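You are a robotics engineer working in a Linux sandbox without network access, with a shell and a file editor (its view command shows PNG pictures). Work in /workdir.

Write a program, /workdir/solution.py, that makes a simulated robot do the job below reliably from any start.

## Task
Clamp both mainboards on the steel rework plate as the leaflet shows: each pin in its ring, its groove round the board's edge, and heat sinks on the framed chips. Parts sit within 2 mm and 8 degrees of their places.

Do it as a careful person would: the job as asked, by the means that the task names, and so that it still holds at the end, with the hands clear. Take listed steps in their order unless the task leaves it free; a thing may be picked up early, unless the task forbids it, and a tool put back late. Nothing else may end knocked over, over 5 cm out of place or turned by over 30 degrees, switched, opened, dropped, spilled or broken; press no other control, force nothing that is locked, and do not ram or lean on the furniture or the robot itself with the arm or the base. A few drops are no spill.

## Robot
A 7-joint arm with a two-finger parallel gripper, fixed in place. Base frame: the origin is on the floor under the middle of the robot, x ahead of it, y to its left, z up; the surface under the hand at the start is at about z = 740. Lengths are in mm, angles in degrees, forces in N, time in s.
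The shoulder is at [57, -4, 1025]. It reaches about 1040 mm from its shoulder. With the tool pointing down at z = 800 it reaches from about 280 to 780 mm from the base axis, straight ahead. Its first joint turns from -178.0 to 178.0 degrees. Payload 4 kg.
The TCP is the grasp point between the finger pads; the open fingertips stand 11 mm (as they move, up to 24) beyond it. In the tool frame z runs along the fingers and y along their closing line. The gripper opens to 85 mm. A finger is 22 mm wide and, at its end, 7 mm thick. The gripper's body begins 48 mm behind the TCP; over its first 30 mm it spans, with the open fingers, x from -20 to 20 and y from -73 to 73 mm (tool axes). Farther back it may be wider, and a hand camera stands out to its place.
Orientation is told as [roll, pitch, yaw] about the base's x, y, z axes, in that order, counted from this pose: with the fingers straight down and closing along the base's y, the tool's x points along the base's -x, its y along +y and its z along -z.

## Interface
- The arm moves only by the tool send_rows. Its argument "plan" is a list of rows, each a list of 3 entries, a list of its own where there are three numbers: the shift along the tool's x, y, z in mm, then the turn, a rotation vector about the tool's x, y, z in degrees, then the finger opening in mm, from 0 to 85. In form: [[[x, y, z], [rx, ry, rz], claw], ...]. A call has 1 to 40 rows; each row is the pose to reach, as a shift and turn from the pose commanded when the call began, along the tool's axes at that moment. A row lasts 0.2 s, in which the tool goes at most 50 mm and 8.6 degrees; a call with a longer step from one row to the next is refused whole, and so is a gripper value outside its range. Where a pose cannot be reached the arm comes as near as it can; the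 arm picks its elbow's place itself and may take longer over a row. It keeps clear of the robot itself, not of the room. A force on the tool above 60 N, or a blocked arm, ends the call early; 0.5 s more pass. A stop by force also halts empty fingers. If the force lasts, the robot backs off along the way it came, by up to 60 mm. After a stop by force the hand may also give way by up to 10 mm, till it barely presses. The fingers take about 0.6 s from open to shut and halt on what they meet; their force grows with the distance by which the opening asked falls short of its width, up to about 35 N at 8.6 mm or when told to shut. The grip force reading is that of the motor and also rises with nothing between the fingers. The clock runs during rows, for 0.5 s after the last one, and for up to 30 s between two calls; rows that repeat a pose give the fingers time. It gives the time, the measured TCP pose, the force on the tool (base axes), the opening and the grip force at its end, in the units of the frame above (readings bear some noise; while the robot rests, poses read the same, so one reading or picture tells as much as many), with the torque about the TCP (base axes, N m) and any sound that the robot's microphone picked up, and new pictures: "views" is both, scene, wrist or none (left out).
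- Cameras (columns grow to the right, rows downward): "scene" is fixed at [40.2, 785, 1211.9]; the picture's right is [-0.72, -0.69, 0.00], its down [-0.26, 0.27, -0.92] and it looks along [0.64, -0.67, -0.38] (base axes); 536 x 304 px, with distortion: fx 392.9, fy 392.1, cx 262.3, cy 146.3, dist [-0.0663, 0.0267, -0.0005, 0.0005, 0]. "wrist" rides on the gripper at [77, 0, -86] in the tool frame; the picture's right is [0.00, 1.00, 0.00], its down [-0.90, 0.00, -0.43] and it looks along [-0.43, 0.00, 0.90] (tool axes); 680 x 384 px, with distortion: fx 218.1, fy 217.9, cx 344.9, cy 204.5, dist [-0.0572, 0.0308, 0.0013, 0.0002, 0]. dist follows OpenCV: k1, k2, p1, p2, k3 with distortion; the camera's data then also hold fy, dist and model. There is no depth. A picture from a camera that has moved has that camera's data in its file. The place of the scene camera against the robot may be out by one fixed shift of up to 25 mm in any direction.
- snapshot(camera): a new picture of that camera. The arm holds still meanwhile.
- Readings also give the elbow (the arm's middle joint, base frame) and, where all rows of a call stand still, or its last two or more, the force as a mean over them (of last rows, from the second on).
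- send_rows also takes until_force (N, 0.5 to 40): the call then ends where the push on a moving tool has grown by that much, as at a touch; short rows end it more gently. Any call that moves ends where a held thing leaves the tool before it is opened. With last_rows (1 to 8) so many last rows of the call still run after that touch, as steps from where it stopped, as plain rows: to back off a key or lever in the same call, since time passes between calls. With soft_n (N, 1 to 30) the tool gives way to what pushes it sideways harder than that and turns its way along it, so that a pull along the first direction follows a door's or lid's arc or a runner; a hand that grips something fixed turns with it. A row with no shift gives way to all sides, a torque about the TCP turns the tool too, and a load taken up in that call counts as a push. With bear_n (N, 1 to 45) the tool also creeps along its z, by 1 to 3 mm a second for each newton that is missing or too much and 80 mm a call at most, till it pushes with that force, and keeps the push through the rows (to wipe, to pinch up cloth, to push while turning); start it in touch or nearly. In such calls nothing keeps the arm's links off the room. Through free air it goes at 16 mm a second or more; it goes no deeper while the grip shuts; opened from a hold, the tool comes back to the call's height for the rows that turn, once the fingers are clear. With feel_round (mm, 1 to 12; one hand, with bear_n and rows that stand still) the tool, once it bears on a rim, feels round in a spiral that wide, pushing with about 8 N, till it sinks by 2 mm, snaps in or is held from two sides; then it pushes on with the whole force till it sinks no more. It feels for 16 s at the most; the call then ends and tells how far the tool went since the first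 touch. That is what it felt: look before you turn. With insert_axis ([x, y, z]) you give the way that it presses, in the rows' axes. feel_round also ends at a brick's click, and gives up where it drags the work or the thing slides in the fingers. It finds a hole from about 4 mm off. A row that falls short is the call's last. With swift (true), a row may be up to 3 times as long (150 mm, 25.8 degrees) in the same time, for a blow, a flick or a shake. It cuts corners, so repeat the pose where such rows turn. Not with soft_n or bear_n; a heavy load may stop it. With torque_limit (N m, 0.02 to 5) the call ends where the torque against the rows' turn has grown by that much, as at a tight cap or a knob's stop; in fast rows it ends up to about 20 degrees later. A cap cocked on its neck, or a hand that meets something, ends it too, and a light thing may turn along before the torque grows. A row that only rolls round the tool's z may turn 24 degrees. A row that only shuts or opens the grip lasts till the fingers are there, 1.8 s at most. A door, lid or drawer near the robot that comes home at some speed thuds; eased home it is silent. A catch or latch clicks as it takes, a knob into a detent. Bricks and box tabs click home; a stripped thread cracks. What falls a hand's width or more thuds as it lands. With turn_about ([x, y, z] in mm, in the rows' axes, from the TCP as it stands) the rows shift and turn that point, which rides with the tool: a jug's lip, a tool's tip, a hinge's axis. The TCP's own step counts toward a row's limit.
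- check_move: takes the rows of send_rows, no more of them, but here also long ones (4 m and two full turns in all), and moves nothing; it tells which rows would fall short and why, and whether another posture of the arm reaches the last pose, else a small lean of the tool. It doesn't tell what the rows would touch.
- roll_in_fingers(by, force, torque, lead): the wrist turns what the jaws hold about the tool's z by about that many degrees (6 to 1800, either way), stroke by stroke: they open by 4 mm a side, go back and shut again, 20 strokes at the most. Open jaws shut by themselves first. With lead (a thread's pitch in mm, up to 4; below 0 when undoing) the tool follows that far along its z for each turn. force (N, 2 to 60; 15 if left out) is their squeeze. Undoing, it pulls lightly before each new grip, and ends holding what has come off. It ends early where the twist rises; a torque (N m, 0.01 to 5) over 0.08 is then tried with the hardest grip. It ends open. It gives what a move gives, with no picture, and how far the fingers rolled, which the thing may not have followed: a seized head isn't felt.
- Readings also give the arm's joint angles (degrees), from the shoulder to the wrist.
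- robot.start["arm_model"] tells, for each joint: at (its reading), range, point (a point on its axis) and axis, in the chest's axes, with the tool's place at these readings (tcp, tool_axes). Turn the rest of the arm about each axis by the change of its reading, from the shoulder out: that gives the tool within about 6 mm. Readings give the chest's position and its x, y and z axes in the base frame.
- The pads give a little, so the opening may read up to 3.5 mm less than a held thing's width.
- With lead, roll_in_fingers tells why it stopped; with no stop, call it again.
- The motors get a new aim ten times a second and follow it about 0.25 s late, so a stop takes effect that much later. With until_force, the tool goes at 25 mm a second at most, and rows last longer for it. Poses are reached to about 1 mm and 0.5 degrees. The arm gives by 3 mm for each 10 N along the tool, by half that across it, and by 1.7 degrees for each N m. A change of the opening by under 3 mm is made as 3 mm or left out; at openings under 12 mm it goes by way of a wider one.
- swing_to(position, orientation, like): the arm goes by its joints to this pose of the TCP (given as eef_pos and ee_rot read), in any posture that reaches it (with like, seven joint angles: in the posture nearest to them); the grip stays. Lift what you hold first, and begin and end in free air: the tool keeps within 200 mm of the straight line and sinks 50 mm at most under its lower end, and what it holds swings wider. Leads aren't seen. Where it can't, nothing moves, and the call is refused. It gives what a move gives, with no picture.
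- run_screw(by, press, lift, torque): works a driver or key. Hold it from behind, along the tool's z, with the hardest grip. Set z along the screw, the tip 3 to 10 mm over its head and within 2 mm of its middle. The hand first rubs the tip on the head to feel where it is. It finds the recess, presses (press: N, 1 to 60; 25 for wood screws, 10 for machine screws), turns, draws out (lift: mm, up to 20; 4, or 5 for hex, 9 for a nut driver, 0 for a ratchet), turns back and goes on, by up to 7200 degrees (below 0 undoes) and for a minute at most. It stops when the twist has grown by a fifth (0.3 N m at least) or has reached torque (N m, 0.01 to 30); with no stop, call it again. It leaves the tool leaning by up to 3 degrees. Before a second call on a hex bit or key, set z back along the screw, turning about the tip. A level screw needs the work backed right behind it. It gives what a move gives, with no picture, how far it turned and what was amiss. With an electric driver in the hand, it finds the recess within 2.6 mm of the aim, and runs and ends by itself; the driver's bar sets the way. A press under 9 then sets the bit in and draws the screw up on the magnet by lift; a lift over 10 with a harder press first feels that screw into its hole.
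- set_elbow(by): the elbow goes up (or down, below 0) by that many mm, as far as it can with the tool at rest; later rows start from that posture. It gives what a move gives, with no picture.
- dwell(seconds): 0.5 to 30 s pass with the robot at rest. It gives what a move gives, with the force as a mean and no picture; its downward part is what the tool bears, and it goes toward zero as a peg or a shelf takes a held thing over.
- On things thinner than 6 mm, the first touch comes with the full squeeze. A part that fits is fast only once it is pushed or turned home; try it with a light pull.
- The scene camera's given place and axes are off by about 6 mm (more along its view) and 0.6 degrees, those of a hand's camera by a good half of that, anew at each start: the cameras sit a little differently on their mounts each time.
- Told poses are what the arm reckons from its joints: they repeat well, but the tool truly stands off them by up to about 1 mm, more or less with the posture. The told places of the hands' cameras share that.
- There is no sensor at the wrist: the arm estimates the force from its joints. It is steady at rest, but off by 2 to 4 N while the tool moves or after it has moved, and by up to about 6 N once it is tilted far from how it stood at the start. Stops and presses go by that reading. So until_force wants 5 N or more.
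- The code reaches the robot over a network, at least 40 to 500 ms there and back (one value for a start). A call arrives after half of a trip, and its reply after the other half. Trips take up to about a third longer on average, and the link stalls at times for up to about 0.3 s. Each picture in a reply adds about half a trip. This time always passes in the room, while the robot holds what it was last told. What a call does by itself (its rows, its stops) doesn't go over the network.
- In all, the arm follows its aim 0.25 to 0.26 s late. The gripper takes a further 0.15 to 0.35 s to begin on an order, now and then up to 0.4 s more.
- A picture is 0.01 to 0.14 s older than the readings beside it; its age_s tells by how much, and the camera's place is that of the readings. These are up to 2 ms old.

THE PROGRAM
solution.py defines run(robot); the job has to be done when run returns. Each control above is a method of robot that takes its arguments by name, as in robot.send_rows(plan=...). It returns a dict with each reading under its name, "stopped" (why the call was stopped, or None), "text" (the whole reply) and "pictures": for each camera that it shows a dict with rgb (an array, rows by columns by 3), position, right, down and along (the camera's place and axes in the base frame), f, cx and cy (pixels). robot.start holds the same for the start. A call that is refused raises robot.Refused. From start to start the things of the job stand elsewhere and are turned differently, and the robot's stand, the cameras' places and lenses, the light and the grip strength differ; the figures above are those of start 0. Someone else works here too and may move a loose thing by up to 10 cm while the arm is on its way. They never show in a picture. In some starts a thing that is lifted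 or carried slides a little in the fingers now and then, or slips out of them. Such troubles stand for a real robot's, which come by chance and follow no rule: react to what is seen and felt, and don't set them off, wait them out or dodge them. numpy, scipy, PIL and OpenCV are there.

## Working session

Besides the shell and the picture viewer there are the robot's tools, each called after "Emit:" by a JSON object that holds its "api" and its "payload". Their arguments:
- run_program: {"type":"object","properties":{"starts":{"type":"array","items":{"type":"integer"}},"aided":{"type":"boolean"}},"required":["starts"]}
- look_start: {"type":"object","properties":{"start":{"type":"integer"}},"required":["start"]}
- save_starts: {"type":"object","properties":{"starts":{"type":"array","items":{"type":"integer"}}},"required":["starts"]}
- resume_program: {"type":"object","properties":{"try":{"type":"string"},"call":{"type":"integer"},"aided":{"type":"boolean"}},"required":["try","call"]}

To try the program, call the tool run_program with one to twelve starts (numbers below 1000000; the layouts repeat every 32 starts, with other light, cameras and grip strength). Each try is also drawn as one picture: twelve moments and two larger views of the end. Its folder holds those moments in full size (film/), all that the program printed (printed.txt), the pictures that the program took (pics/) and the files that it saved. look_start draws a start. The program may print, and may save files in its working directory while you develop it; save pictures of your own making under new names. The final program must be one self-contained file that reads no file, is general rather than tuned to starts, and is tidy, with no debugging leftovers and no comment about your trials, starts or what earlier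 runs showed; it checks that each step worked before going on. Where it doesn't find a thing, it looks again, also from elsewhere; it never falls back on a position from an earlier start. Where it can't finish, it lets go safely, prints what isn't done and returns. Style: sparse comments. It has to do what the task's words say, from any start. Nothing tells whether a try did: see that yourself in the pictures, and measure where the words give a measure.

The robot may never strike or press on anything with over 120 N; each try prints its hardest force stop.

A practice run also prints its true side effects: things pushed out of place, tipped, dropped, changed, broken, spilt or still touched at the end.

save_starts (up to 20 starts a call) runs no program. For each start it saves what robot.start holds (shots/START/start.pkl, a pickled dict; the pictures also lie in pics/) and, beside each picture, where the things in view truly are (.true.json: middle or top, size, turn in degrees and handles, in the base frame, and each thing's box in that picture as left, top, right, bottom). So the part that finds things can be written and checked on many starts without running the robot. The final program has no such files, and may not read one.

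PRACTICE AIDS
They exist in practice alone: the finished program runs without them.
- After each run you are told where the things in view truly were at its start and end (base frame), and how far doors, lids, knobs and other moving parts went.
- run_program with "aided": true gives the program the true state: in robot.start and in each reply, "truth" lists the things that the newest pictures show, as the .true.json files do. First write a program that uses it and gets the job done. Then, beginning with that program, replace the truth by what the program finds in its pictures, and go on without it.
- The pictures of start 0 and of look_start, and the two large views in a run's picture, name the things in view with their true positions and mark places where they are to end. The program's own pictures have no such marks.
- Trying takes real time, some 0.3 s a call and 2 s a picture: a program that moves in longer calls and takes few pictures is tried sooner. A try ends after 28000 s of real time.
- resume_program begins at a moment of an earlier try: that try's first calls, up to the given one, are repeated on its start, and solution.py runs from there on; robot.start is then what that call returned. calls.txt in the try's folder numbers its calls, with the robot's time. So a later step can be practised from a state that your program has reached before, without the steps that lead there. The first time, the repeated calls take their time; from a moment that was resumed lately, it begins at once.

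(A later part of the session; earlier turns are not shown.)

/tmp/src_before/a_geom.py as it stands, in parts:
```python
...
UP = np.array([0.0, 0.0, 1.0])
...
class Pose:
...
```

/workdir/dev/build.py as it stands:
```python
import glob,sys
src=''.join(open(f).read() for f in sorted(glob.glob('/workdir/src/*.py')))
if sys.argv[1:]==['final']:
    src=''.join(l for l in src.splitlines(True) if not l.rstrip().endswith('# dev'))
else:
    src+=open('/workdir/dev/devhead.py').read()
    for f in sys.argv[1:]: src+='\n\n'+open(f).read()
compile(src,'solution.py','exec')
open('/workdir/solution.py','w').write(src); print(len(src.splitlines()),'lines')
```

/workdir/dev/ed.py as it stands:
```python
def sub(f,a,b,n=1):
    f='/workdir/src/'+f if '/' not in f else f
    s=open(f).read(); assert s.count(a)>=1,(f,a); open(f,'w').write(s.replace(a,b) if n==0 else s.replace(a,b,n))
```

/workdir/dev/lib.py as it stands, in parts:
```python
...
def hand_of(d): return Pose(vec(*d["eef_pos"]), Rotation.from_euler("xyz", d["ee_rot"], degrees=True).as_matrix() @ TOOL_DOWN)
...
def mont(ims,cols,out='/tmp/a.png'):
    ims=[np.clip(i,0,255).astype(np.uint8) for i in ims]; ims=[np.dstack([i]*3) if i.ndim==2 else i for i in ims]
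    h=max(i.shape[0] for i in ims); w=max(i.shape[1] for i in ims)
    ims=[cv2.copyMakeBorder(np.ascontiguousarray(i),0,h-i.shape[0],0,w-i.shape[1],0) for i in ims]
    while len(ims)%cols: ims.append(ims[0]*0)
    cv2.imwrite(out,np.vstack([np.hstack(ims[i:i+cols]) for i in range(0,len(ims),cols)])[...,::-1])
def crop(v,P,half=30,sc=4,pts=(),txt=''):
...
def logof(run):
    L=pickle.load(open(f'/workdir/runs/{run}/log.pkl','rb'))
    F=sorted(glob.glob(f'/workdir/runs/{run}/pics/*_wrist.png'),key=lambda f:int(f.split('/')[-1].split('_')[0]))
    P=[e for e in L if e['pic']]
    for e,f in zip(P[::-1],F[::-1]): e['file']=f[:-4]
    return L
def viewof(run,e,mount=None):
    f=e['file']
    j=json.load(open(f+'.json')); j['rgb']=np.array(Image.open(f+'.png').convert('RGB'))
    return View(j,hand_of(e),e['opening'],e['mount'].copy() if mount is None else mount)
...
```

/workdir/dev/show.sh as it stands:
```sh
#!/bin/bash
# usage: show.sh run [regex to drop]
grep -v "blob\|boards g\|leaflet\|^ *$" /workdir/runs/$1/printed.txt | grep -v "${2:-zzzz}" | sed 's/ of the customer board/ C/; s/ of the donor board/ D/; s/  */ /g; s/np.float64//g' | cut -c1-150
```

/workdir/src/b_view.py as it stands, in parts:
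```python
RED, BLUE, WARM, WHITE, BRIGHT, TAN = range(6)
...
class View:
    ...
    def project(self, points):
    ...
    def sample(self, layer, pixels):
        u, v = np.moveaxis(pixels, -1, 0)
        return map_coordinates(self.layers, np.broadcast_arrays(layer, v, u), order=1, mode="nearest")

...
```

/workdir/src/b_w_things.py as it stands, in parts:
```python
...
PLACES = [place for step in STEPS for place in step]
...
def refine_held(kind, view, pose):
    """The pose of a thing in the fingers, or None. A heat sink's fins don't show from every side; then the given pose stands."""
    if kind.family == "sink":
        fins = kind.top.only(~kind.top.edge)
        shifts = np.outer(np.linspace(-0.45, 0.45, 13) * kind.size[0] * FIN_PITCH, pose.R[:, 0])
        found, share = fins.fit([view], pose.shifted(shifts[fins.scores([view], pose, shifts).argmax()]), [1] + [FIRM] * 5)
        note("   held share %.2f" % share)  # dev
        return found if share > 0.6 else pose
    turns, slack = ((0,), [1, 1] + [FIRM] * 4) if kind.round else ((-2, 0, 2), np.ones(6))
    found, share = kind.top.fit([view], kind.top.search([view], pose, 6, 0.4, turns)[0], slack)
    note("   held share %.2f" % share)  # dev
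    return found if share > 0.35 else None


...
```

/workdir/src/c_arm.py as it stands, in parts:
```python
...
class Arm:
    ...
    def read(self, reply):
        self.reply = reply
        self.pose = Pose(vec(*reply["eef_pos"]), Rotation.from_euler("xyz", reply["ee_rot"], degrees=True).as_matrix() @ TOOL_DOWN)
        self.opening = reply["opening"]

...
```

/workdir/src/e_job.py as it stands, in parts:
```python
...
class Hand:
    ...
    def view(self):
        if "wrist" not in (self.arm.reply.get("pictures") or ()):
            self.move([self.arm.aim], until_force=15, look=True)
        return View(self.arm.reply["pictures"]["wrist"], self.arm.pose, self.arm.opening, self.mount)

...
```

```bash
cd /workdir && dev/show.sh 024_start27 "upright\|in sight\|gripped\|held share\|== " | cut -c1-130
```

```text
[202 406] plate moved [-1.2 0.19 -0.39] [0.05 0.19 0.02] share [0.66]
[205 413] recognise copper 16.0 [580.05 302.91 751.37] up [ 0. -0. 1.] miss 0.16/0.20 margin 3.72 views 3
[205 413] plan [ 0. 0. 24.82] yaw -53 12 5
[210 426] plate moved [ 0.63 -0.24 0.26] [ 0.1 0.1 -0.02] share [0.89]
[210 426] gauge in hand [-1.06 0. 0. ] error [-1.71 -3.1 24.98] [9.9 9.75 0.05]
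[213 431] feel -0.78 -0.78 [-0.9, -0.9, 3.9]
[214 432] plate moved [0.07 0.11 0.21] [ 0.08 0.05 -0.03] share [0.91]
[214 432] gauge in hand [ 0.47 -0.12 -0.67] error [-0.28 0.32 2.48] [9.8 9.76 0.08]
[214 432] short [1.96 1.99 0. ]
[215 434] plate moved [-0.14 -0.24 0.1 ] [0.09 0.07 0.05] share [0.95]
[215 434] gauge in hand [-0.01 0.02 0.09] error [ 1.72 -1.96 2.58] [9.9 9.75 0.02]
[215 434] short [-0.04 -0.28 0. ]
[218 441] plate moved [0.4 0.23 0.06] [ 0.04 0.1 -0.11] share [0.96]
[219 443] plate moved [ 0.02 0.13 -0.62] [0.05 0.12 0.15] share [0.89]
[219 443] audit customer board [-0.58 -0.45 -0.03] [ 0.11 -0.33 0.02] share 0.84
[219 443] audit yellow pin C [ 0.79 -0.38 -0.62] [0. 0. 0.01] share 0.50
[219 443] audit blue pin C [ 0.5 0.26 -0.01] [ 0. 0. -0.07] share 1.00
[219 443] audit blue pin C [0.74 0.03 0. ] [ 0. 0. -0.15] share 1.00
[219 443] audit red pin C [-0.03 -0.08 -0.01] [0. 0. 0.11] share 1.00
[219 443] audit red pin C [ 0.96 -0.09 -0.11] [-0. 0. 0.14] share 1.00
[219 443] audit large heat sink C [ 0.32 -0.64 -0.09] [-0.15 -0.51 -0.26] share 0.77
[222 448] recognise copper 11.0 [479.59 102.18 751.37] up [ 0. -0. 1.] miss 0.20/0.24 margin 1.82 views 3
[222 448] plan [ 3. -0. 26.7] yaw 9 12 8
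[227 461] plate moved [-0.32 -0.17 -0.07] [ 0.13 0.16 -0.14] share [0.92]
[227 461] gauge in hand [-0.53 -0. 0. ] error [ 0.56 3.65 23.69] [-9.99 -9.96 0.11]
[230 466] feel -0.23 -0.23 [-2.1, -0.7, 5.7]
[231 467] plate moved [ 0.15 -0.16 0.24] [ 0.06 0.16 -0.05] share [0.91]
[231 467] gauge in hand [ 0.05 0.1 -0.54] error [ 0.56 -0.14 1.71] [-9.98 -9.97 0.25]
[231 467] short [2.17 1.75 0. ]
[232 469] plate moved [-0.07 -0.06 0.29] [0.03 0.25 0.01] share [0.86]
[232 469] gauge in hand [ 0.1 -0.03 0.16] error [-1.1 1.49 1.74] [-10.08 -10.07 0.22]
[232 469] short [0.5 0.12 0. ]
[233 470] plate moved [0.04 0.1 0.35] [-0. 0.22 -0.04] share [0.83]
[233 470] gauge in hand [-0.01 0. -0.03] error [-1.14 1.55 1.72] [-10.07 -10.08 0.26]
[233 470] short [0.46 0.06 0. ]
[234 471] plate moved [-0.23 0.04 0.21] [-0.02 0.27 -0.01] share [0.82]
[234 471] gauge in hand [-0.24 -0.02 0.1 ] error [-1.19 1.49 1.68] [-10.08 -10.17 0.17]
[234 471] short [0.42 0.12 0. ]
[237 478] plate moved [ 0.57 0.15 -0.15] [0.03 0.15 0.05] share [0.93]
[238 479] plate moved [ 0.03 0.12 -0.34] [-0.04 0.11 0. ] share [0.86]
[238 479] audit customer board [-1.06 0.32 -0.04] [ 0.16 -0.43 0.01] share 0.79
[238 479] audit yellow pin C [ 0.72 -0.39 -0.5 ] [-0. 0. 0.01] share 0.50
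[238 479] audit blue pin C [0.43 0.25 0.04] [-0. 0. -0.07] share 1.00
[238 479] audit blue pin C [ 1.09 0.05 -0.1 ] [ 0. 0. -0.15] share 0.98
[238 479] audit red pin C [ 0.98 0.21 -0.02] [0. 0. 0.11] share 1.00
[238 479] audit red pin C [ 0.95 -0.13 -0.05] [-0. 0. 0.14] share 1.00
[238 479] audit large heat sink C [-0.14 0.15 -0.14] [-0.29 -0.69 -0.16] share 0.85
[238 479] audit small heat sink C [-0.64 1.05 -0.07] [ 0.24 0.38 -1.47] share 0.92
[241 487] recognise copper 16.0 [717.58 461.2 748.09] up [-0.05 0.58 0.82] miss 0.41/0.95 margin 2.01 views 3
[241 487] restage [15.88 0. 14.03] slants 30 50 end tilt 15 [507. 353. 753.26]
[249 504] feel -0.32 -0.42 [-1.3, -1.6, 4.8]
[255 514] recognise copper 16.0 [508.57 350.9 751.37] up [0. 0. 1.] miss 0.17/0.22 margin 3.52 views 3
[255 514] plan [ 3. 0. 25.82] yaw 101 12 8
[260 524] plate moved [0.1 0.36 0.1 ] [0.05 0.16 0.04] share [0.84]
[260 524] gauge in hand [-0. 0. -0.] error [ 0.67 3.65 24.36] [-10.07 -9.89 0.38]
[263 529] feel 0.17 0.07 [-2.2, 0.2, 5.1]
[264 530] plate moved [-0.14 -0.05 0.11] [ 0.06 0.14 -0.02] share [0.79]
[264 530] gauge in hand [0.42 0.01 0.05] error [-0.25 0.48 2.5 ] [-10.16 -9.99 0.38]
[264 530] short [1.43 1.2 0. ]
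[265 532] plate moved [-0.14 0.29 0.08] [-0.02 0.02 0.39] share [0.66]
[265 532] gauge in hand [0.35 0.02 0.12] error [-1.52 0.74 2.52] [-10.3 -9.95 -0.01]
[265 532] short [0.16 0.94 0. ]
[266 533] plate moved [-0.12 0.03 0.02] [0.01 0.03 0. ] share [0.67]
[266 533] gauge in hand [0.15 0.01 0.04] error [-1.54 0.82 2.55] [-10.49 -9.96 0.07]
[266 533] short [0.14 0.86 0. ]
[267 534] plate moved [-0.08 0.04 0.03] [0.03 0.04 0.02] share [0.66]
[267 534] gauge in hand [-0.01 -0. -0.02] error [-1.55 0.77 2.58] [-10.49 -9.96 0.05]
[267 534] short [0.12 0.91 0. ]
[271 542] plate moved [ 0.3 -0.41 0.32] [-0.09 0.09 -0.28] share [0.83]
[272 544] plate moved [-0.45 -0.01 -0.05] [ 0.01 0.08 -0. ] share [0.88]
[272 544] audit donor board [ 0.31 0.29 -0.04] [ 0.18 -0.22 -0.01] share 0.86
[272 544] audit blue pin D [ 0.48 -0.19 0.11] [ 0. -0. -0.2] share 1.00
[272 544] audit blue pin D [0.59 0.26 0.01] [ 0. -0. 0.04] share 1.00
[272 544] audit red pin D [0.91 0.04 0.07] [0. 0. 0.22] share 1.00
[272 544] audit red pin D [ 0.71 -0.04 0.02] [-0. 0. 0.04] share 1.00
[272 544] audit large heat sink D [0.48 0.71 0.01] [ 0. -0.28 0.07] share 0.98
[275 550] recognise copper 11.0 [407.7 160.93 745.37] up [ 0. -0. 1.] miss 0.24/0.25 margin 1.50 views 3
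[275 550] plan [-3. 0. 26.7] yaw 30 12 8
[280 562] plate moved [ 0.33 0.38 -0.06] [ 0.01 0.12 -0.14] share [0.82]
[280 562] gauge in hand [-0.77 0. -0. ] error [ 1.14 -3.36 23.69] [ 9.83 -9.63 0.26]
[283 567] feel 0.22 0.12 [-1.3, 0.1, 3.4]
[284 568] plate moved [-0.05 0.16 -0.26] [-0.05 0.18 0.06] share [0.79]
[284 568] gauge in hand [ 0.25 -0.08 0.44] error [0.56 0.59 1.69] [ 9.82 -9.64 0.1 ]
[284 568] short [2.16 2.19 0. ]
[285 569] plate moved [-0. -0.19 -0.06] [-0.02 0.14 -0.03] share [0.74]
[285 569] gauge in hand [ 0.11 0.06 -0.36] error [-1.73 -1.17 1.69] [ 9.82 -9.64 0.12]
[285 569] short [-0.12 0.43 0. ]
[288 576] plate moved [ 0.01 -0.48 0.23] [-0.07 0.09 0.1 ] share [0.88]
[289 577] plate moved [-0.07 0.15 -0.19] [-0. 0.04 -0.02] share [0.87]
[289 577] audit donor board [ 0.19 0.44 -0.05] [ 0.27 0.15 -0. ] share 0.75
[289 577] audit blue pin D [ 0.58 -0.19 0. ] [ 0. 0. -0.2] share 1.00
[289 577] audit blue pin D [0.55 0.31 0.01] [ 0. -0. 0.04] share 0.98
[289 577] audit red pin D [0.88 0.04 0.06] [0. 0. 0.22] share 1.00
[289 577] audit red pin D [ 0.7 0.01 -0.01] [-0. 0. 0.04] share 1.00
[289 577] audit large heat sink D [ 0.24 0.17 -0.01] [-0.14 -0.28 0.14] share 0.98
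[289 577] audit small heat sink D [-0.02 -0.42 -0.14] [ 0.29 0.33 -0.44] share 0.85
[290 579] plate moved [-0.13 0.28 -0.03] [ 0.02 0.11 -0.02] share [0.94]
[291 580] plate moved [ 0.14 -0.05 -0.48] [-0.04 0.09 0. ] share [0.91]
[291 580] audit customer board [-0.9 0.43 0.04] [-0.27 -0.43 0.08] share 0.79
[291 580] audit yellow pin C [ 0.74 -0.32 -0.25] [0. 0. 0.01] share 0.52
[291 580] audit blue pin C [0.51 0.18 0.11] [-0. 0. -0.07] share 1.00
[291 580] audit blue pin C [0.85 0.01 0.14] [ 0. 0. -0.15] share 1.00
[291 580] audit red pin C [0.9 0.03 0.11] [-0. 0. 0.11] share 1.00
[291 580] audit red pin C [ 0.99 -0.03 0.07] [-0. 0. 0.14] share 1.00
[291 580] audit large heat sink C [ 0.53 -0.26 0.06] [-0.06 -0.68 -0.13] share 0.77
[291 580] audit small heat sink C [0.01 0.03 0.05] [-0.21 0. -1.65] share 0.94
[292 583] plate moved [-0.48 -0.05 0.15] [-0.06 0.07 0.1 ] share [0.86]
[293 584] plate moved [ 0.32 -0.26 -0.05] [ 0.05 0.04 -0.06] share [0.89]
[293 584] audit donor board [ 0.35 0.3 -0.25] [ 0.02 -0.24 0.11] share 0.78
[293 584] audit blue pin D [ 0.96 -0.44 -0.41] [-0. -0. -0.2] share 1.00
[293 584] audit blue pin D [ 0.41 0.38 -0.1 ] [ 0. -0. 0.04] share 1.00
[293 584] audit red pin D [ 0.85 -0.26 -0.32] [0. 0. 0.22] share 1.00
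[293 584] audit red pin D [ 0.95 0.2 -0.19] [0. 0. 0.04] share 1.00
[293 584] audit large heat sink D [ 0.58 -0.3 -0.27] [-0.22 0.18 0.21] share 0.98
[293 584] audit small heat sink D [ 0.48 -0.78 -0.42] [ 0.11 -0.77 -0.29] share 0.82
Both boards are clamped and all heat sinks are in place.
[294 587] END
```

View /workdir/runs/024_start27/film.png

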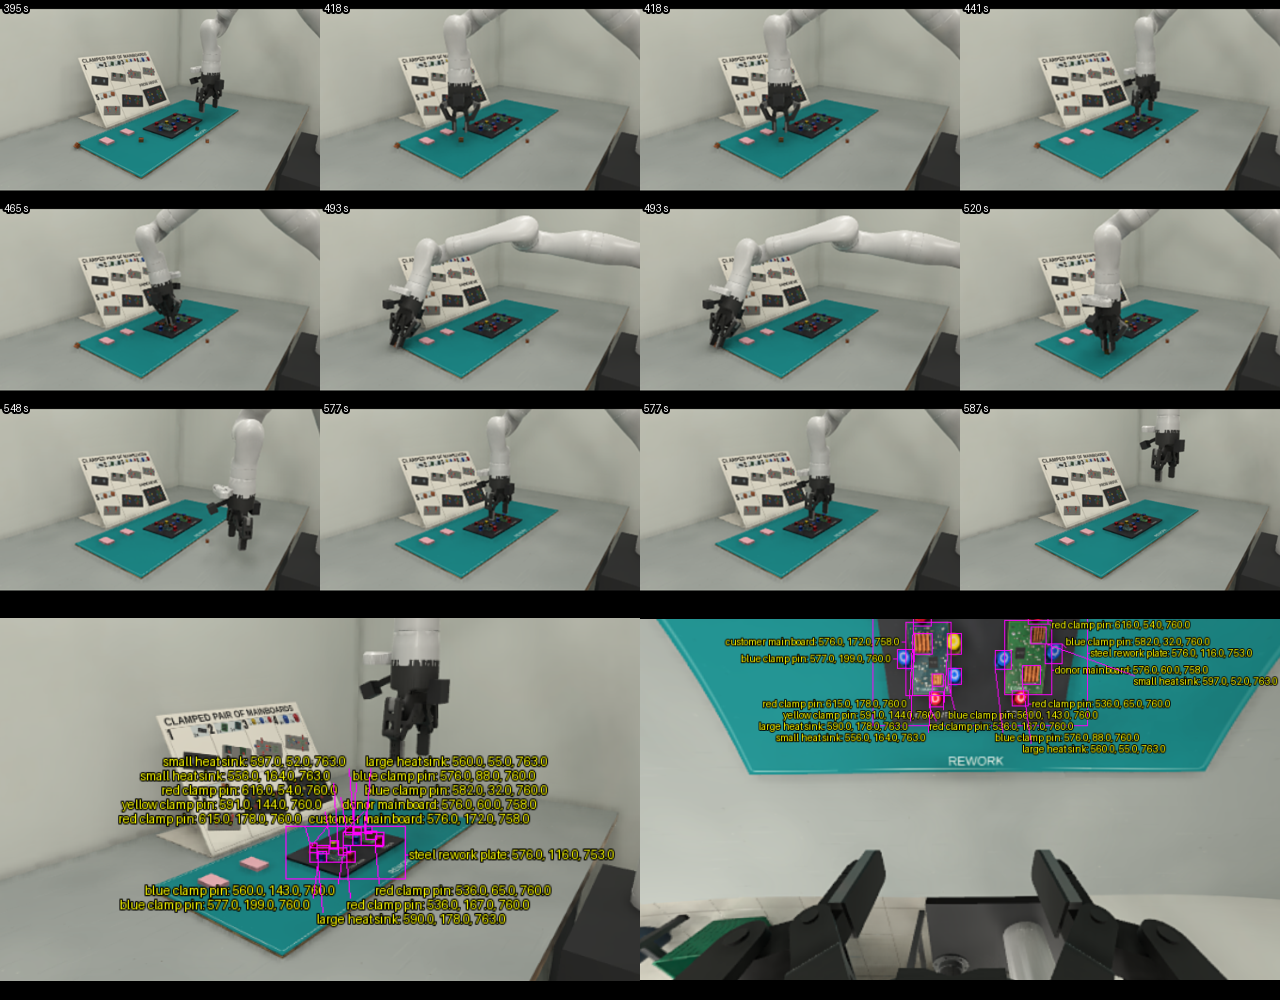

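```bash
cd /workdir && cat > /tmp/t.py <<'E'
exec(open('dev/lib.py').read())
run='024_start27'
L=logof(run); ims=[]; full=[]
for e in L:
    if e['call'] in (218,219,290,291) and e['pic']:
        v=viewof(run,e); plate=Pose(*e['plate'])
        for i in (2,3,5):
            p=plate@Pose(*e['placed'][i])
            ims.append(crop(v,p([0,0,8]),20,6,[p(PLACES[i].kind.top.points)],str(e['call'])))
        full.append(v.rgb)
mont(ims,6); mont(full[:2],2,'/tmp/b.png')
E
python3 /tmp/t.py
```

```text
(no output)
```

View /tmp/a.png

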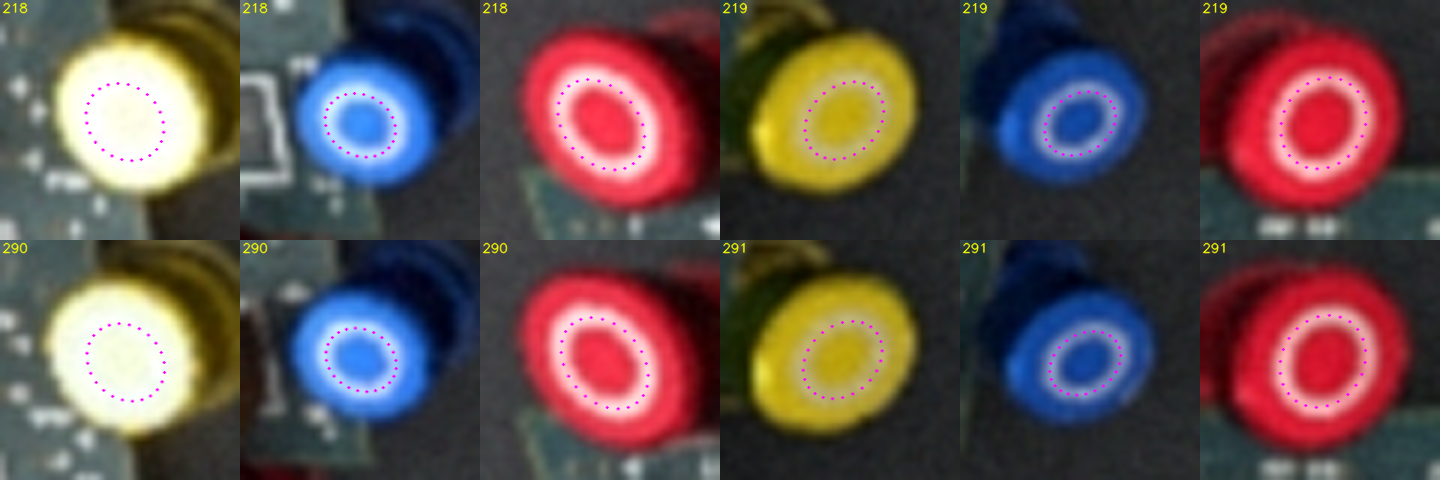

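View /tmp/b.png

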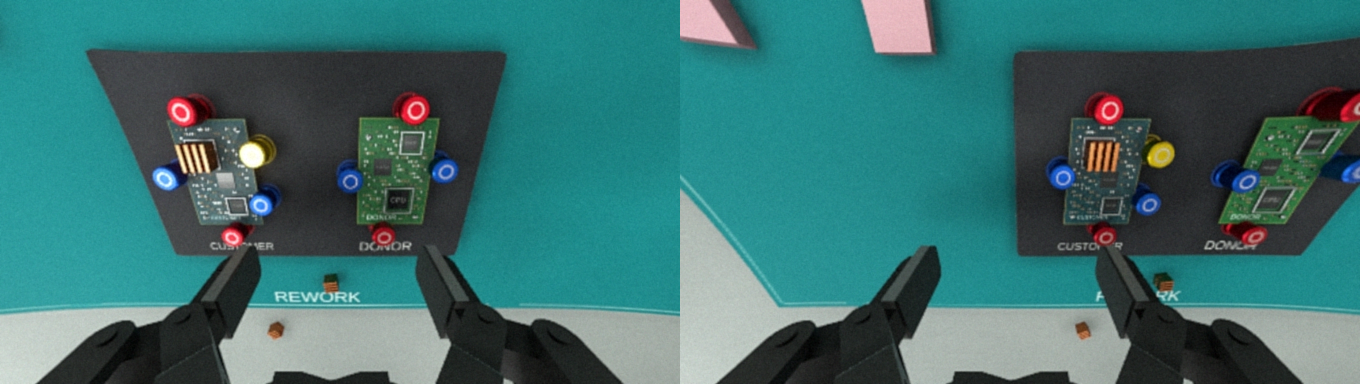

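```bash
cd /workdir && python3 - <<'E'
exec(open('dev/ed.py').read())
sub('b_w_things.py','''    """The pose of a thing in the fingers, or None. A heat sink's fins don't show from every side; then the given pose stands."""''','''    """The pose of a thing in the fingers, or None. Where fins don't show or glare hides a pin's ring, the given pose stands."""''')
sub('b_w_things.py','''    return found if share > 0.35 else None
''','''    glare = kind.round and view.sample(WHITE, view.project(pose([8 * UP])))[0] > 150
    return found if share > 0.35 else pose if glare else None
''')
E
python3 dev/build.py
```

```text
1650 lines
```

Emit:
{"api": "run_program", "payload": {"starts": [10,20,28,29], "aided": true}}

```text
start 10: the program ran to its end; ended at 915 s after 376 calls; force stops 1, the hardest at 60 N; side effects: none; picture: runs/025_start10/film.png
truly, at the start (base frame, mm): customer mainboard middle [669.0, 214.0, 756.0], turned -90.0 degrees; donor mainboard middle [669.0, 309.0, 756.0], turned -90.0 degrees; steel rework plate middle [557.0, -23.0, 753.0], turned -4.0 degrees; red clamp pin middle [696.0, -162.0, 754.0], turned 62.0 degrees; red clamp pin middle [708.0, -100.0, 754.0], turned -73.0 degrees; blue clamp pin middle [522.0, -205.0, 754.0], turned 18.0 degrees; blue clamp pin middle [555.0, -283.0, 754.0], turned -171.0 degrees; yellow clamp pin middle [726.0, -230.0, 754.0], turned 177.0 degrees; red clamp pin middle [491.0, -188.0, 754.0], turned -173.0 degrees; red clamp pin middle [595.0, -126.0, 754.0], turned 26.0 degrees; blue clamp pin middle [712.0, 97.0, 754.0], turned -93.0 degrees; blue clamp pin middle [430.0, -168.0, 747.0], turned 89.0 degrees; large heat sink middle [726.0, 66.0, 751.0], turned 5.0 degrees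; small heat sink middle [397.0, 201.0, 745.0], turned -106.0 degrees; large heat sink middle [758.0, 284.0, 748.0], turned -166.0 degrees; small heat sink middle [522.0, 359.0, 751.0], turned 69.0 degrees
truly, at the end (base frame, mm): customer mainboard middle [503.0, -20.0, 758.0], turned -4.0 degrees; donor mainboard middle [615.0, -27.0, 758.0], turned -4.0 degrees; steel rework plate middle [559.0, -24.0, 753.0], turned -4.0 degrees; red clamp pin middle [608.0, -66.0, 760.0], turned 73.0 degrees; red clamp pin middle [623.0, 12.0, 760.0], turned -76.0 degrees; blue clamp pin middle [531.0, -38.0, 760.0], turned 134.0 degrees; blue clamp pin middle [587.0, -26.0, 760.0], turned -144.0 degrees; yellow clamp pin middle [533.0, -6.0, 760.0], turned -162.0 degrees; red clamp pin middle [501.0, 20.0, 760.0], turned -162.0 degrees; red clamp pin middle [506.0, -60.0, 760.0], turned 36.0 degrees; blue clamp pin middle [643.0, -24.0, 760.0], turned -156.0 degrees; blue clamp pin middle [476.0, -16.0, 760.0], turned -144.0 degrees; large heat sink middle [498.0, -5.0, 763.0], turned -3.0 degrees; small heat sink middle [510.0, -41.0, 763.0], turned 176.0 degrees; large heat sink middle [618.0, -43.0, 763.0], turned 176.0 degrees; small heat sink middle [624.0, -7.0, 763.0], turned -4.0 degrees

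start 20: the program ran to its end; ended at 947 s after 376 calls; force stops 0; side effects: none; picture: runs/025_start20/film.png
truly, at the start (base frame, mm): customer mainboard middle [665.0, 235.0, 756.0], turned -90.0 degrees; donor mainboard middle [665.0, 330.0, 756.0], turned -90.0 degrees; steel rework plate middle [575.0, 65.0, 753.0], turned -90.0 degrees; red clamp pin middle [670.0, -9.0, 754.0], turned 179.0 degrees; red clamp pin middle [732.0, 39.0, 754.0], turned -57.0 degrees; blue clamp pin middle [463.0, 105.0, 754.0], turned -82.0 degrees; blue clamp pin middle [578.0, -287.0, 748.0], turned -163.0 degrees; yellow clamp pin middle [620.0, -179.0, 754.0], turned -156.0 degrees; red clamp pin middle [388.0, 92.0, 748.0], turned -164.0 degrees; red clamp pin middle [726.0, -74.0, 754.0], turned 143.0 degrees; blue clamp pin middle [754.0, -16.0, 747.0], turned -10.0 degrees; blue clamp pin middle [461.0, -212.0, 754.0], turned -107.0 degrees; large heat sink middle [726.0, 263.0, 751.0], turned -107.0 degrees; small heat sink middle [534.0, 417.0, 745.0], turned 122.0 degrees; large heat sink middle [730.0, 303.0, 751.0], turned -129.0 degrees; small heat sink middle [484.0, -5.0, 751.0], turned 56.0 degrees
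truly, at the end (base frame, mm): customer mainboard middle [576.0, 122.0, 758.0], turned -90.0 degrees; donor mainboard middle [576.0, 10.0, 758.0], turned -90.0 degrees; steel rework plate middle [576.0, 66.0, 753.0], turned -90.0 degrees; red clamp pin middle [616.0, 5.0, 760.0], turned 180.0 degrees; red clamp pin middle [615.0, 128.0, 760.0], turned 3.0 degrees; blue clamp pin middle [560.0, 93.0, 760.0], turned -96.0 degrees; blue clamp pin middle [576.0, 38.0, 760.0], turned -72.0 degrees; yellow clamp pin middle [592.0, 94.0, 760.0], turned -140.0 degrees; red clamp pin middle [536.0, 116.0, 760.0], turned -179.0 degrees; red clamp pin middle [537.0, 15.0, 760.0], turned -175.0 degrees; blue clamp pin middle [578.0, 149.0, 760.0], turned -106.0 degrees; blue clamp pin middle [581.0, -17.0, 760.0], turned 44.0 degrees; large heat sink middle [591.0, 128.0, 763.0], turned 90.0 degrees; small heat sink middle [597.0, 2.0, 763.0], turned -88.0 degrees; large heat sink middle [561.0, 6.0, 763.0], turned -90.0 degrees; small heat sink middle [556.0, 114.0, 763.0], turned 90.0 degrees

start 28: the program ran to its end; ended at 761 s after 331 calls; force stops 0; side effects: none; picture: runs/025_start28/film.png
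truly, at the start (base frame, mm): customer mainboard middle [667.0, 273.0, 756.0], turned -90.0 degrees; donor mainboard middle [666.0, 368.0, 756.0], turned -90.0 degrees; steel rework plate middle [579.0, 102.0, 753.0], turned -90.0 degrees; red clamp pin middle [630.0, -82.0, 754.0], turned -126.0 degrees; red clamp pin middle [677.0, 105.0, 754.0], turned 178.0 degrees; blue clamp pin middle [468.0, -208.0, 754.0], turned 132.0 degrees; blue clamp pin middle [692.0, -205.0, 754.0], turned -69.0 degrees; yellow clamp pin middle [630.0, -141.0, 754.0], turned 17.0 degrees; red clamp pin middle [519.0, -89.0, 754.0], turned -44.0 degrees; red clamp pin middle [674.0, 34.0, 754.0], turned -26.0 degrees; blue clamp pin middle [702.0, -25.0, 754.0], turned 160.0 degrees; blue clamp pin middle [488.0, -135.0, 754.0], turned -107.0 degrees; large heat sink middle [696.0, 198.0, 751.0], turned -33.0 degrees; small heat sink middle [354.0, 132.0, 745.0], turned 169.0 degrees; large heat sink middle [636.0, 447.0, 750.0], turned -118.0 degrees; small heat sink middle [526.0, 397.0, 751.0], turned 22.0 degrees
truly, at the end (base frame, mm): customer mainboard middle [578.0, 159.0, 758.0], turned -90.0 degrees; donor mainboard middle [579.0, 47.0, 758.0], turned -89.0 degrees; steel rework plate middle [578.0, 102.0, 753.0], turned -89.0 degrees; red clamp pin middle [618.0, 42.0, 760.0], turned -81.0 degrees; red clamp pin middle [618.0, 165.0, 760.0], turned -152.0 degrees; blue clamp pin middle [579.0, 75.0, 760.0], turned -137.0 degrees; blue clamp pin middle [586.0, 19.0, 760.0], turned 82.0 degrees; yellow clamp pin middle [593.0, 130.0, 760.0], turned 33.0 degrees; red clamp pin middle [539.0, 52.0, 760.0], turned 2.0 degrees; red clamp pin middle [538.0, 154.0, 760.0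], turned 4.0 degrees; blue clamp pin middle [562.0, 130.0, 760.0], turned 176.0 degrees; blue clamp pin middle [580.0, 186.0, 760.0], turned -76.0 degrees; large heat sink middle [592.0, 165.0, 763.0], turned -90.0 degrees; small heat sink middle [600.0, 39.0, 763.0], turned -89.0 degrees; large heat sink middle [562.0, 43.0, 763.0], turned -90.0 degrees; small heat sink middle [558.0, 150.0, 763.0], turned -90.0 degrees

start 29: the program ran to its end; ended at 670 s after 331 calls; force stops 0; side effects: none; picture: runs/025_start29/film.png
truly, at the start (base frame, mm): customer mainboard middle [665.0, 335.0, 756.0], turned -90.0 degrees; donor mainboard middle [665.0, 430.0, 756.0], turned -90.0 degrees; steel rework plate middle [575.0, 165.0, 753.0], turned -90.0 degrees; red clamp pin middle [572.0, 30.0, 754.0], turned 98.0 degrees; red clamp pin middle [736.0, 156.0, 754.0], turned -55.0 degrees; blue clamp pin middle [459.0, 12.0, 754.0], turned -23.0 degrees; blue clamp pin middle [640.0, -121.0, 754.0], turned -52.0 degrees; yellow clamp pin middle [604.0, -185.0, 748.0], turned -4.0 degrees; red clamp pin middle [496.0, 22.0, 754.0], turned -141.0 degrees; red clamp pin middle [698.0, 151.0, 754.0], turned 14.0 degrees; blue clamp pin middle [733.0, 35.0, 754.0], turned 121.0 degrees; blue clamp pin middle [426.0, -107.0, 747.0], turned 90.0 degrees; large heat sink middle [699.0, 109.0, 751.0], turned 24.0 degrees; small heat sink middle [428.0, 464.0, 745.0], turned -35.0 degrees; large heat sink middle [749.0, 415.0, 749.0], turned -136.0 degrees; small heat sink middle [461.0, 86.0, 751.0], turned -2.0 degrees
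truly, at the end (base frame, mm): customer mainboard middle [576.0, 221.0, 758.0], turned -90.0 degrees; donor mainboard middle [575.0, 110.0, 758.0], turned -90.0 degrees; steel rework plate middle [576.0, 166.0, 753.0], turned -90.0 degrees; red clamp pin middle [536.0, 216.0, 760.0], turned 136.0 degrees; red clamp pin middle [736.0, 156.0, 754.0], turned -55.0 degrees; blue clamp pin middle [560.0, 194.0, 760.0], turned -8.0 degrees; blue clamp pin middle [582.0, 82.0, 760.0], turned 83.0 degrees; yellow clamp pin middle [592.0, 193.0, 760.0], turned 25.0 degrees; red clamp pin middle [496.0, 22.0, 754.0], turned -141.0 degrees; red clamp pin middle [615.0, 227.0, 760.0], turned 44.0 degrees; blue clamp pin middle [578.0, 249.0, 760.0], turned 136.0 degrees; blue clamp pin middle [477.0, -138.0, 754.0], turned -89.0 degrees; large heat sink middle [699.0, 109.0, 751.0], turned 24.0 degrees; small heat sink middle [428.0, 464.0, 745.0], turned -35.0 degrees; large heat sink middle [750.0, 415.0, 748.0], turned -136.0 degrees; small heat sink middle [461.0, 86.0, 751.0], turned -2.0 degrees
```

```bash
cd /workdir; for s in 10 20 28 29; do echo "--- $s"; dev/show.sh 025_start$s | grep "Looking\|STOP\|SOUND\|AMISS\|TROUBLE\|Stopped\|Both\|restage\|could not"; done
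```

```text
--- 10
[67 176] restage [20.35 0. 0. ] slants 0 0 end tilt 90 [ 600.07 -197.83 753.49]
[100 252] restage [17.88 0. 15.01] slants 40 45 end tilt 5 [ 585.07 -197.86 754.61]
Looking again: no red pin is where one was seen.
[279 677] restage [20.01 0. -3.53] slants 10 10 end tilt 90 [584.08 222.14 753.99]
[294 710] restage [-21.92 0. 7.98] slants 20 45 end tilt 25 [584.08 222.14 754.36]
[312 754] STOP stopped in row 6: the held thing left the tool; the commanded pose is now the measured one
Looking again: a part slipped out of the fingers.
[322 795] restage [-15.96 0. 19.02] slants 50 35 end tilt 5 [569.05 237.1 752.17]
Both boards are clamped and all heat sinks are in place.
--- 20
[81 209] restage [20.53 0. -7.47] slants 20 20 end tilt 90 [ 613.5 -118. 753.37]
[94 238] restage [18.92 0. 10.92] slants 30 45 end tilt 15 [ 613.5 -118. 755.54]
[229 546] STOP stopped in row 5: the held thing left the tool; the commanded pose is now the measured one
Looking again: a part slipped out of the fingers.
[274 662] restage [ 1.9 0. 21.74] slants 5 5 end tilt 0 [568.5 257. 751.37]
Looking again: no copper sink is where one was seen.
Looking again: no copper sink is where one was seen.
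[329 808] restage [21.63 0. 15.14] slants 35 45 end tilt 10 [493.5 362. 752.25]
Looking again: no copper sink is where one was seen.
[343 854] restage [-20.22 0. 16.97] slants 40 40 end tilt 10 [493.5 362. 752.25]
Both boards are clamped and all heat sinks are in place.
--- 28
[24 77] STOP stopped in row 7: the held thing left the tool; the commanded pose is now the measured one
Looking again: a part slipped out of the fingers.
Looking again: no copper sink is where one was seen.
[262 608] restage [10.49 0. 22.5 ] slants 11 25 end tilt 0 [506.57 353.8 751.47]
[294 678] restage [ 0. 3.8 21.57] slants 10 10 end tilt 0 [480.96 -96.47 751.47]
Both boards are clamped and all heat sinks are in place.
--- 29
[152 332] restage [20.35 -0. 0. ] slants 0 0 end tilt 90 [ 477. -107.5 753.46]
[165 357] restage [20.35 -0. 0. ] slants 0 0 end tilt 90 [ 477. -107.5 753.46]
[178 380] restage [20.35 -0. 0. ] slants 0 0 end tilt 90 [ 477. -107.5 753.46]
[191 404] restage [20.35 -0. 0. ] slants 0 0 end tilt 90 [ 477. -107.5 753.46]
[204 427] restage [20.35 -0. 0. ] slants 0 0 end tilt 90 [ 477. -107.5 753.46]
[217 450] restage [20.35 -0. 0. ] slants 0 0 end tilt 90 [ 477. -107.5 753.46]
[230 474] restage [20.35 -0. 0. ] slants 0 0 end tilt 90 [ 477. -107.5 753.46]
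[243 498] restage [20.35 -0. 0. ] slants 0 0 end tilt 90 [ 477. -107.5 753.46]
[256 521] restage [20.35 -0. 0. ] slants 0 0 end tilt 90 [ 477. -107.5 753.46]
[269 545] restage [20.35 -0. 0. ] slants 0 0 end tilt 90 [ 477. -107.5 753.46]
[282 569] restage [20.35 -0. 0. ] slants 0 0 end tilt 90 [ 477. -107.5 753.46]
[295 591] restage [20.35 -0. 0. ] slants 0 0 end tilt 90 [ 477. -107.5 753.46]
[299 599] STOP stopped in row 5: the held thing left the tool; the commanded pose is now the measured one
Looking again: a part slipped out of the fingers.
[306 625] restage [20.35 -0. 0. ] slants 0 0 end tilt 90 [ 477. -137.5 753.46]
[319 648] restage [20.35 -0. 0. ] slants 0 0 end tilt 90 [ 477. -137.5 753.46]
Stopped: too many tries. Not done: blue pin D, red pin of the donor board, red pin of the donor board, large heat sink C, small heat sink of the custo
```

```bash
cd /workdir && ls runs/025_start29; dev/show.sh 025_start29 | awk -F'[][ ]' '$2>=146 && $2<=180' | cut -c1-140; cat dev/t_truth.py; python3 dev/t_truth.py 025_start29 148 180 | tail -12
```

```text
calls.txt
film
film.png
log.pkl
pics
printed.txt
solution.py
[146 320] plate moved [0.1 0.08 0.07] [ 0. -0.01 -0.11] share [0.72]
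[146 320] held share 1.00
[146 320] gauge in hand [-0.42 -0.06 -0.15] error [ 0.46 0.35 -0. ] [0.1 0.1 0.26]
[149 326] plate moved [0.13 0.04 0.3 ] [0. 0.03 0.01] share [0.91]
[150 328] plate moved [-0.17 -0.31 -0.07] [0.02 0.03 0.02] share [0.95]
[150 328] audit donor board [ 0.25 -0.28 -0.08] [-0.08 -0.16 0.2 ] share 0.88
[150 328] audit blue pin D [0.49 0.32 0.08] [0. 0. 0.] share 1.00
[150 328] == blue pin D blue 15.0 [ 427.09 -104.67 747.96] False
[152 332] upright blue [ 429.84 -106.13 747.97] dz 0.01 share 0.21 coloured 0.58
[152 332] recognise blue 15.0 [ 426.23 -107.31 747.46] up [-1. -0.01 -0. ] miss 0.26/0.28 margin 1.34 views 2
[152 332] == blue pin D blue 15.0 [ 426.23 -107.31 747.46] True
[152 332] restage [20.35 -0. 0. ] slants 0 0 end tilt 90 [ 477. -107.5 753.46]
[153 335] in sight 0.53
[155 340] gripped 14.8 21.1 [-0.04 0.29 0.31]
[160 349] feel -0.11 -0.11 [-1.0, 1.7, 4.4]
[163 353] == blue pin D blue 15.0 [ 477.11 -107.73 753.66] False
[165 357] upright blue [ 473.42 -107.79 753.75] dz -0.21 share 0.25 coloured 0.47
[165 357] recognise blue 15.0 [ 476.93 -107.99 753.46] up [-1. -0. 0.] miss 0.25/0.26 margin 0.81 views 2
[165 357] == blue pin D blue 15.0 [ 476.93 -107.99 753.46] True
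[165 357] restage [20.35 -0. 0. ] slants 0 0 end tilt 90 [ 477. -107.5 753.46]
[166 359] in sight 0.25
[168 363] gripped 14.8 21.1 [-0.33 -0.09 -0.39]
[173 373] feel 0.19 0.09 [-2.5, 1.5, 4.0]
[176 377] == blue pin D blue 15.0 [ 477.49 -107.36 753.16] False
[178 380] upright blue [ 474.62 -107.63 753.53] dz -0.44 share 0.29 coloured 0.53
[178 380] recognise blue 15.0 [ 477.37 -107.87 753.46] up [-1. -0. 0.] miss 0.19/0.20 margin 0.87 views 2
[178 380] == blue pin D blue 15.0 [ 477.37 -107.87 753.46] True
[178 380] restage [20.35 -0. 0. ] slants 0 0 end tilt 90 [ 477. -107.5 753.46]
[179 383] in sight 0.26
exec(open('dev/lib.py').read())
run,a,b=sys.argv[1],int(sys.argv[2]),int(sys.argv[3])
last={}
for e in logof(run):
    if 'eef_pos' not in e: continue
    T=e.get('truth',[]) if e['pic'] else []
    out=[]
    for t in T:
        c=np.array(t['centre'])
        same=[(np.linalg.norm(c-v[0]),k) for k,v in last.items() if k[0]==t['name']]
        d,k=min(same) if same else (99,None)
        if d>14: k=(t['name'],len(last))
        elif d>1.5 or abs(t['tilt']-last[k][1])>1: out.append((t['name'][:9],t['centre'],(c-last[k][0]).tolist(),t['tilt']))
        last[k]=(c,t['tilt'])
    if a<=e['call']<=b: print(e['call'],'pic' if e['pic'] else '   ',hand_of(e).p,e.get('claw'),e['force'],e.get('sound') or '',out)
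169     [ 476.4 -108.   808.6] 10.0 [-1.0, 0.9, -1.0]  []
170 pic [ 477.4 -107.4  808.1] 10.0 [-1.0, 0.8, -1.3]  []
171     [ 476.9 -108.   780.6] 10.0 [-1.6, 0.7, -0.8]  []
172     [ 477.1 -107.4  774. ] 10.0 [-1.6, 1.2, -0.2]  []
173 pic [ 477.2 -107.4  773.9] 10.0 [-2.5, 1.5, 4.0]  []
174     [ 477.2 -107.4  774. ] 10.0 [-1.4, 1.2, 0.0]  []
175     [ 477.2 -107.5  774. ] 25.0 [-1.1, 1.2, -0.7]  []
176     [ 477.4 -107.   804.1] 25.0 [-0.5, 0.6, 0.2]  []
177 pic [404.5 -19.  804. ] 85.0 [-1.0, 1.0, -0.9]  []
178 pic [ 374.7 -141.2  790.5] 85.0 [-0.4, 2.8, -0.6]  []
179 pic [ 477.3 -107.6  804.3] 27.0 [-0.3, -1.4, -0.3]  []
180     [ 477.  -108.5  773.4] 27.0 [-0.7, -1.0, 0.0]  []
```

```bash
cd /workdir && cat > dev/span.sh <<'E'
#!/bin/bash
# usage: span.sh run from to [regex to drop]
/workdir/dev/show.sh $1 "${4:-zzzz}" | awk -F'[][ ]' -v a=$2 -v b=$3 '/^\[/{n=$2} n>=a && n<=b' | cut -c1-140
E
chmod +x dev/span.sh; python3 - <<'E'
exec(open('dev/lib.py').read())
for r in ('025_start10','025_start20','025_start28','025_start29'):
    for e in logof(r):
        if e.get('stopped') and ('60' in e['stopped'] or 'left the tool' in e['stopped']): print(r,e['call'],e['stopped'][:150],e['force'],e['opts'],hand_of(e).p,e['held'] and e['held'][:3], e.get('sound'))
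E
dev/show.sh 025_start10 | grep -B8 -A6 "no red pin" | cut -c1-140; dev/span.sh 025_start10 270 330 "audit\|plate moved\|held share\|upright"
```

```text
025_start10 27 stopped in row 5: the force on the tool passed its limit at 60 N (the readings are from after the stop); the commanded pose is now the measured one [-0.1, 0.0, -0.2] {'views': 'none', 'until_force': 5} [501.4 -19.7 774.6] ('grey', np.float64(46.0), array([ 0.85,  0.57, 15.88])) None
025_start10 312 stopped in row 6: the held thing left the tool; the commanded pose is now the measured one [0.6, -0.2, -0.2] {'views': 'none'} [584.1 223.5 810.3] ('copper', np.float64(16.0), array([-2.85,  0.  , 25.01])) None
025_start20 229 stopped in row 5: the held thing left the tool; the commanded pose is now the measured one [-0.7, -0.3, 0.2] {'views': 'none'} [727.1 263.  803.4] ('copper', np.float64(16.0), array([-0.41, -0.  , 24.92])) None
025_start28 24 stopped in row 7: the held thing left the tool; the commanded pose is now the measured one [0.8, -1.6, 1.3] {'views': 'wrist', 'until_force': 7} [578.1 158.6 782.2] ('grey', np.float64(46.0), array([ 0.35, -0.18, 17.48])) None
025_start29 299 stopped in row 5: the held thing left the tool; the commanded pose is now the measured one [-0.5, 1.4, -0.6] {'views': 'none'} [ 477.8 -108.8  800.8] ('blue', np.float64(15.0), array([ 0.07, -0.  , 20.44])) None
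[128 321] audit customer board [-0.28 0.11 0.08] [0.02 0.09 0.12] share 0.83
[128 321] audit yellow pin C [ 0.41 -0.29 0.04] [0. 0. 0.] share 1.00
[128 321] audit blue pin C [ 1.03 -0.22 0.14] [0. 0. 0.] share 1.00
[128 321] audit blue pin C [0.95 0.11 0.11] [-0. 0. 0.] share 1.00
[128 321] == red pin C red 15.0 [ 595.7 -124.58 753.99] False
[130 325] upright red [ 596.55 -123.53 754.15] dz 0.16 share 0.00 coloured 0.00
[131 327] upright red [ 596.09 -124.19 753.9 ] dz -0.09 share 0.00 coloured 0.00
[132 331] upright red [ 596.02 -124.17 753.81] dz -0.18 share 0.00 coloured 0.00
Looking again: no red pin is where one was seen.
[136 342] plate moved [0.46 0.28 0.01] [ 0.04 -0.01 -0.19] share [0.31 0.31]
[136 342] == red pin C red 15.0 [ 491.33 -187.52 753.99] False
[138 355] upright red [ 490.8 -187.49 753.89] dz -0.11 share 0.98 coloured 1.00
[138 355] == red pin C red 15.0 [ 490.8 -187.49 753.99] True
[138 355] plan [ 0. 0. 24.85] yaw -105 12 8
[139 359] in sight 0.44
[270 655] gauge in hand [ 0.05 0.1 -0.55] error [-0.21 -1.57 1.71] [-9.99 -9.76 0.13]
[270 655] short [1.39 3.17 0. ]
[271 657] gauge in hand [-0.35 -0.21 1.15] error [-1.79 1.35 1.69] [-10.19 -9.77 0.15]
[271 657] short [-0.19 0.25 0. ]
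[276 667] == large heat sink D copper 16.0 [758.01 284.82 747.99] False
[279 677] recognise copper 16.0 [757.87 284.85 747.99] up [ 0.97 0.25 -0. ] miss 0.19/0.24 margin 0.55 views 3
[279 677] == large heat sink D copper 16.0 [757.87 284.85 747.99] True
[279 677] restage [20.01 0. -3.53] slants 10 10 end tilt 90 [584.08 222.14 753.99]
[280 679] in sight 0.77
[282 684] gripped 15.8 22.3 [ 0.45 -0.05 -0.42]
[287 696] feel 0.50 0.40 [0.2, 0.2, 5.0]
[290 700] == large heat sink D copper 16.0 [584.1 221.96 753.88] False
[293 706] recognise copper 16.0 [584.09 222.3 753.99] up [0.94 0.34 0. ] miss 0.29/0.34 margin 0.46 views 3
[294 710] recognise copper 16.0 [584.04 222.49 753.99] up [0.94 0.34 0. ] miss 0.30/0.33 margin 0.72 views 4
[294 710] == large heat sink D copper 16.0 [584.04 222.49 753.99] True
[294 710] restage [-21.92 0. 7.98] slants 20 45 end tilt 25 [584.08 222.14 754.36]
[295 715] in sight 0.42
[297 720] gripped 15.8 22.3 [-0.1 -0.01 -0.17]
[302 734] feel 0.05 -0.05 [-0.3, 1.1, 4.5]
[305 738] == large heat sink D copper 16.0 [584.36 222.04 754.35] False
[308 745] recognise copper 16.0 [581.88 225.05 751.49] up [-0. -0. 1.] miss 0.26/0.36 margin 3.85 views 3
[308 745] == large heat sink D copper 16.0 [581.88 225.05 751.49] True
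[308 745] plan [ 3. -0. 24.82] yaw -40 12 2
[309 747] in sight 0.62
[311 752] gripped 15.8 21.7 [-0.1 -0.15 -0.19]
[312 754] STOP stopped in row 6: the held thing left the tool; the commanded pose is now the measured one
Looking again: a part slipped out of the fingers.
[316 764] == large heat sink D copper 11.0 [573.22 235.23 753.99] False
[319 784] recognise copper 16.0 [572.93 234.08 753.99] up [-0.75 0.66 0. ] miss 0.20/0.26 margin 0.32 views 3
[320 789] recognise copper 16.0 [572.73 234.19 753.99] up [-0.76 0.65 -0. ] miss 0.27/0.31 margin 0.19 views 4
[321 792] recognise copper 16.0 [572.81 234.22 753.99] up [-0.76 0.65 -0. ] miss 0.26/0.28 margin 0.30 views 5
[322 795] recognise copper 16.0 [572.78 234.33 753.99] up [-0.76 0.65 0. ] miss 0.28/0.29 margin 0.61 views 6
[322 795] == large heat sink D copper 16.0 [572.78 234.33 753.99] True
[322 795] restage [-15.96 0. 19.02] slants 50 35 end tilt 5 [569.05 237.1 752.17]
[323 800] in sight 0.74
[325 805] gripped 15.8 22.0 [0.31 0.32 0.14]
[330 817] feel 0.30 0.20 [1.2, -0.3, 4.4]
```

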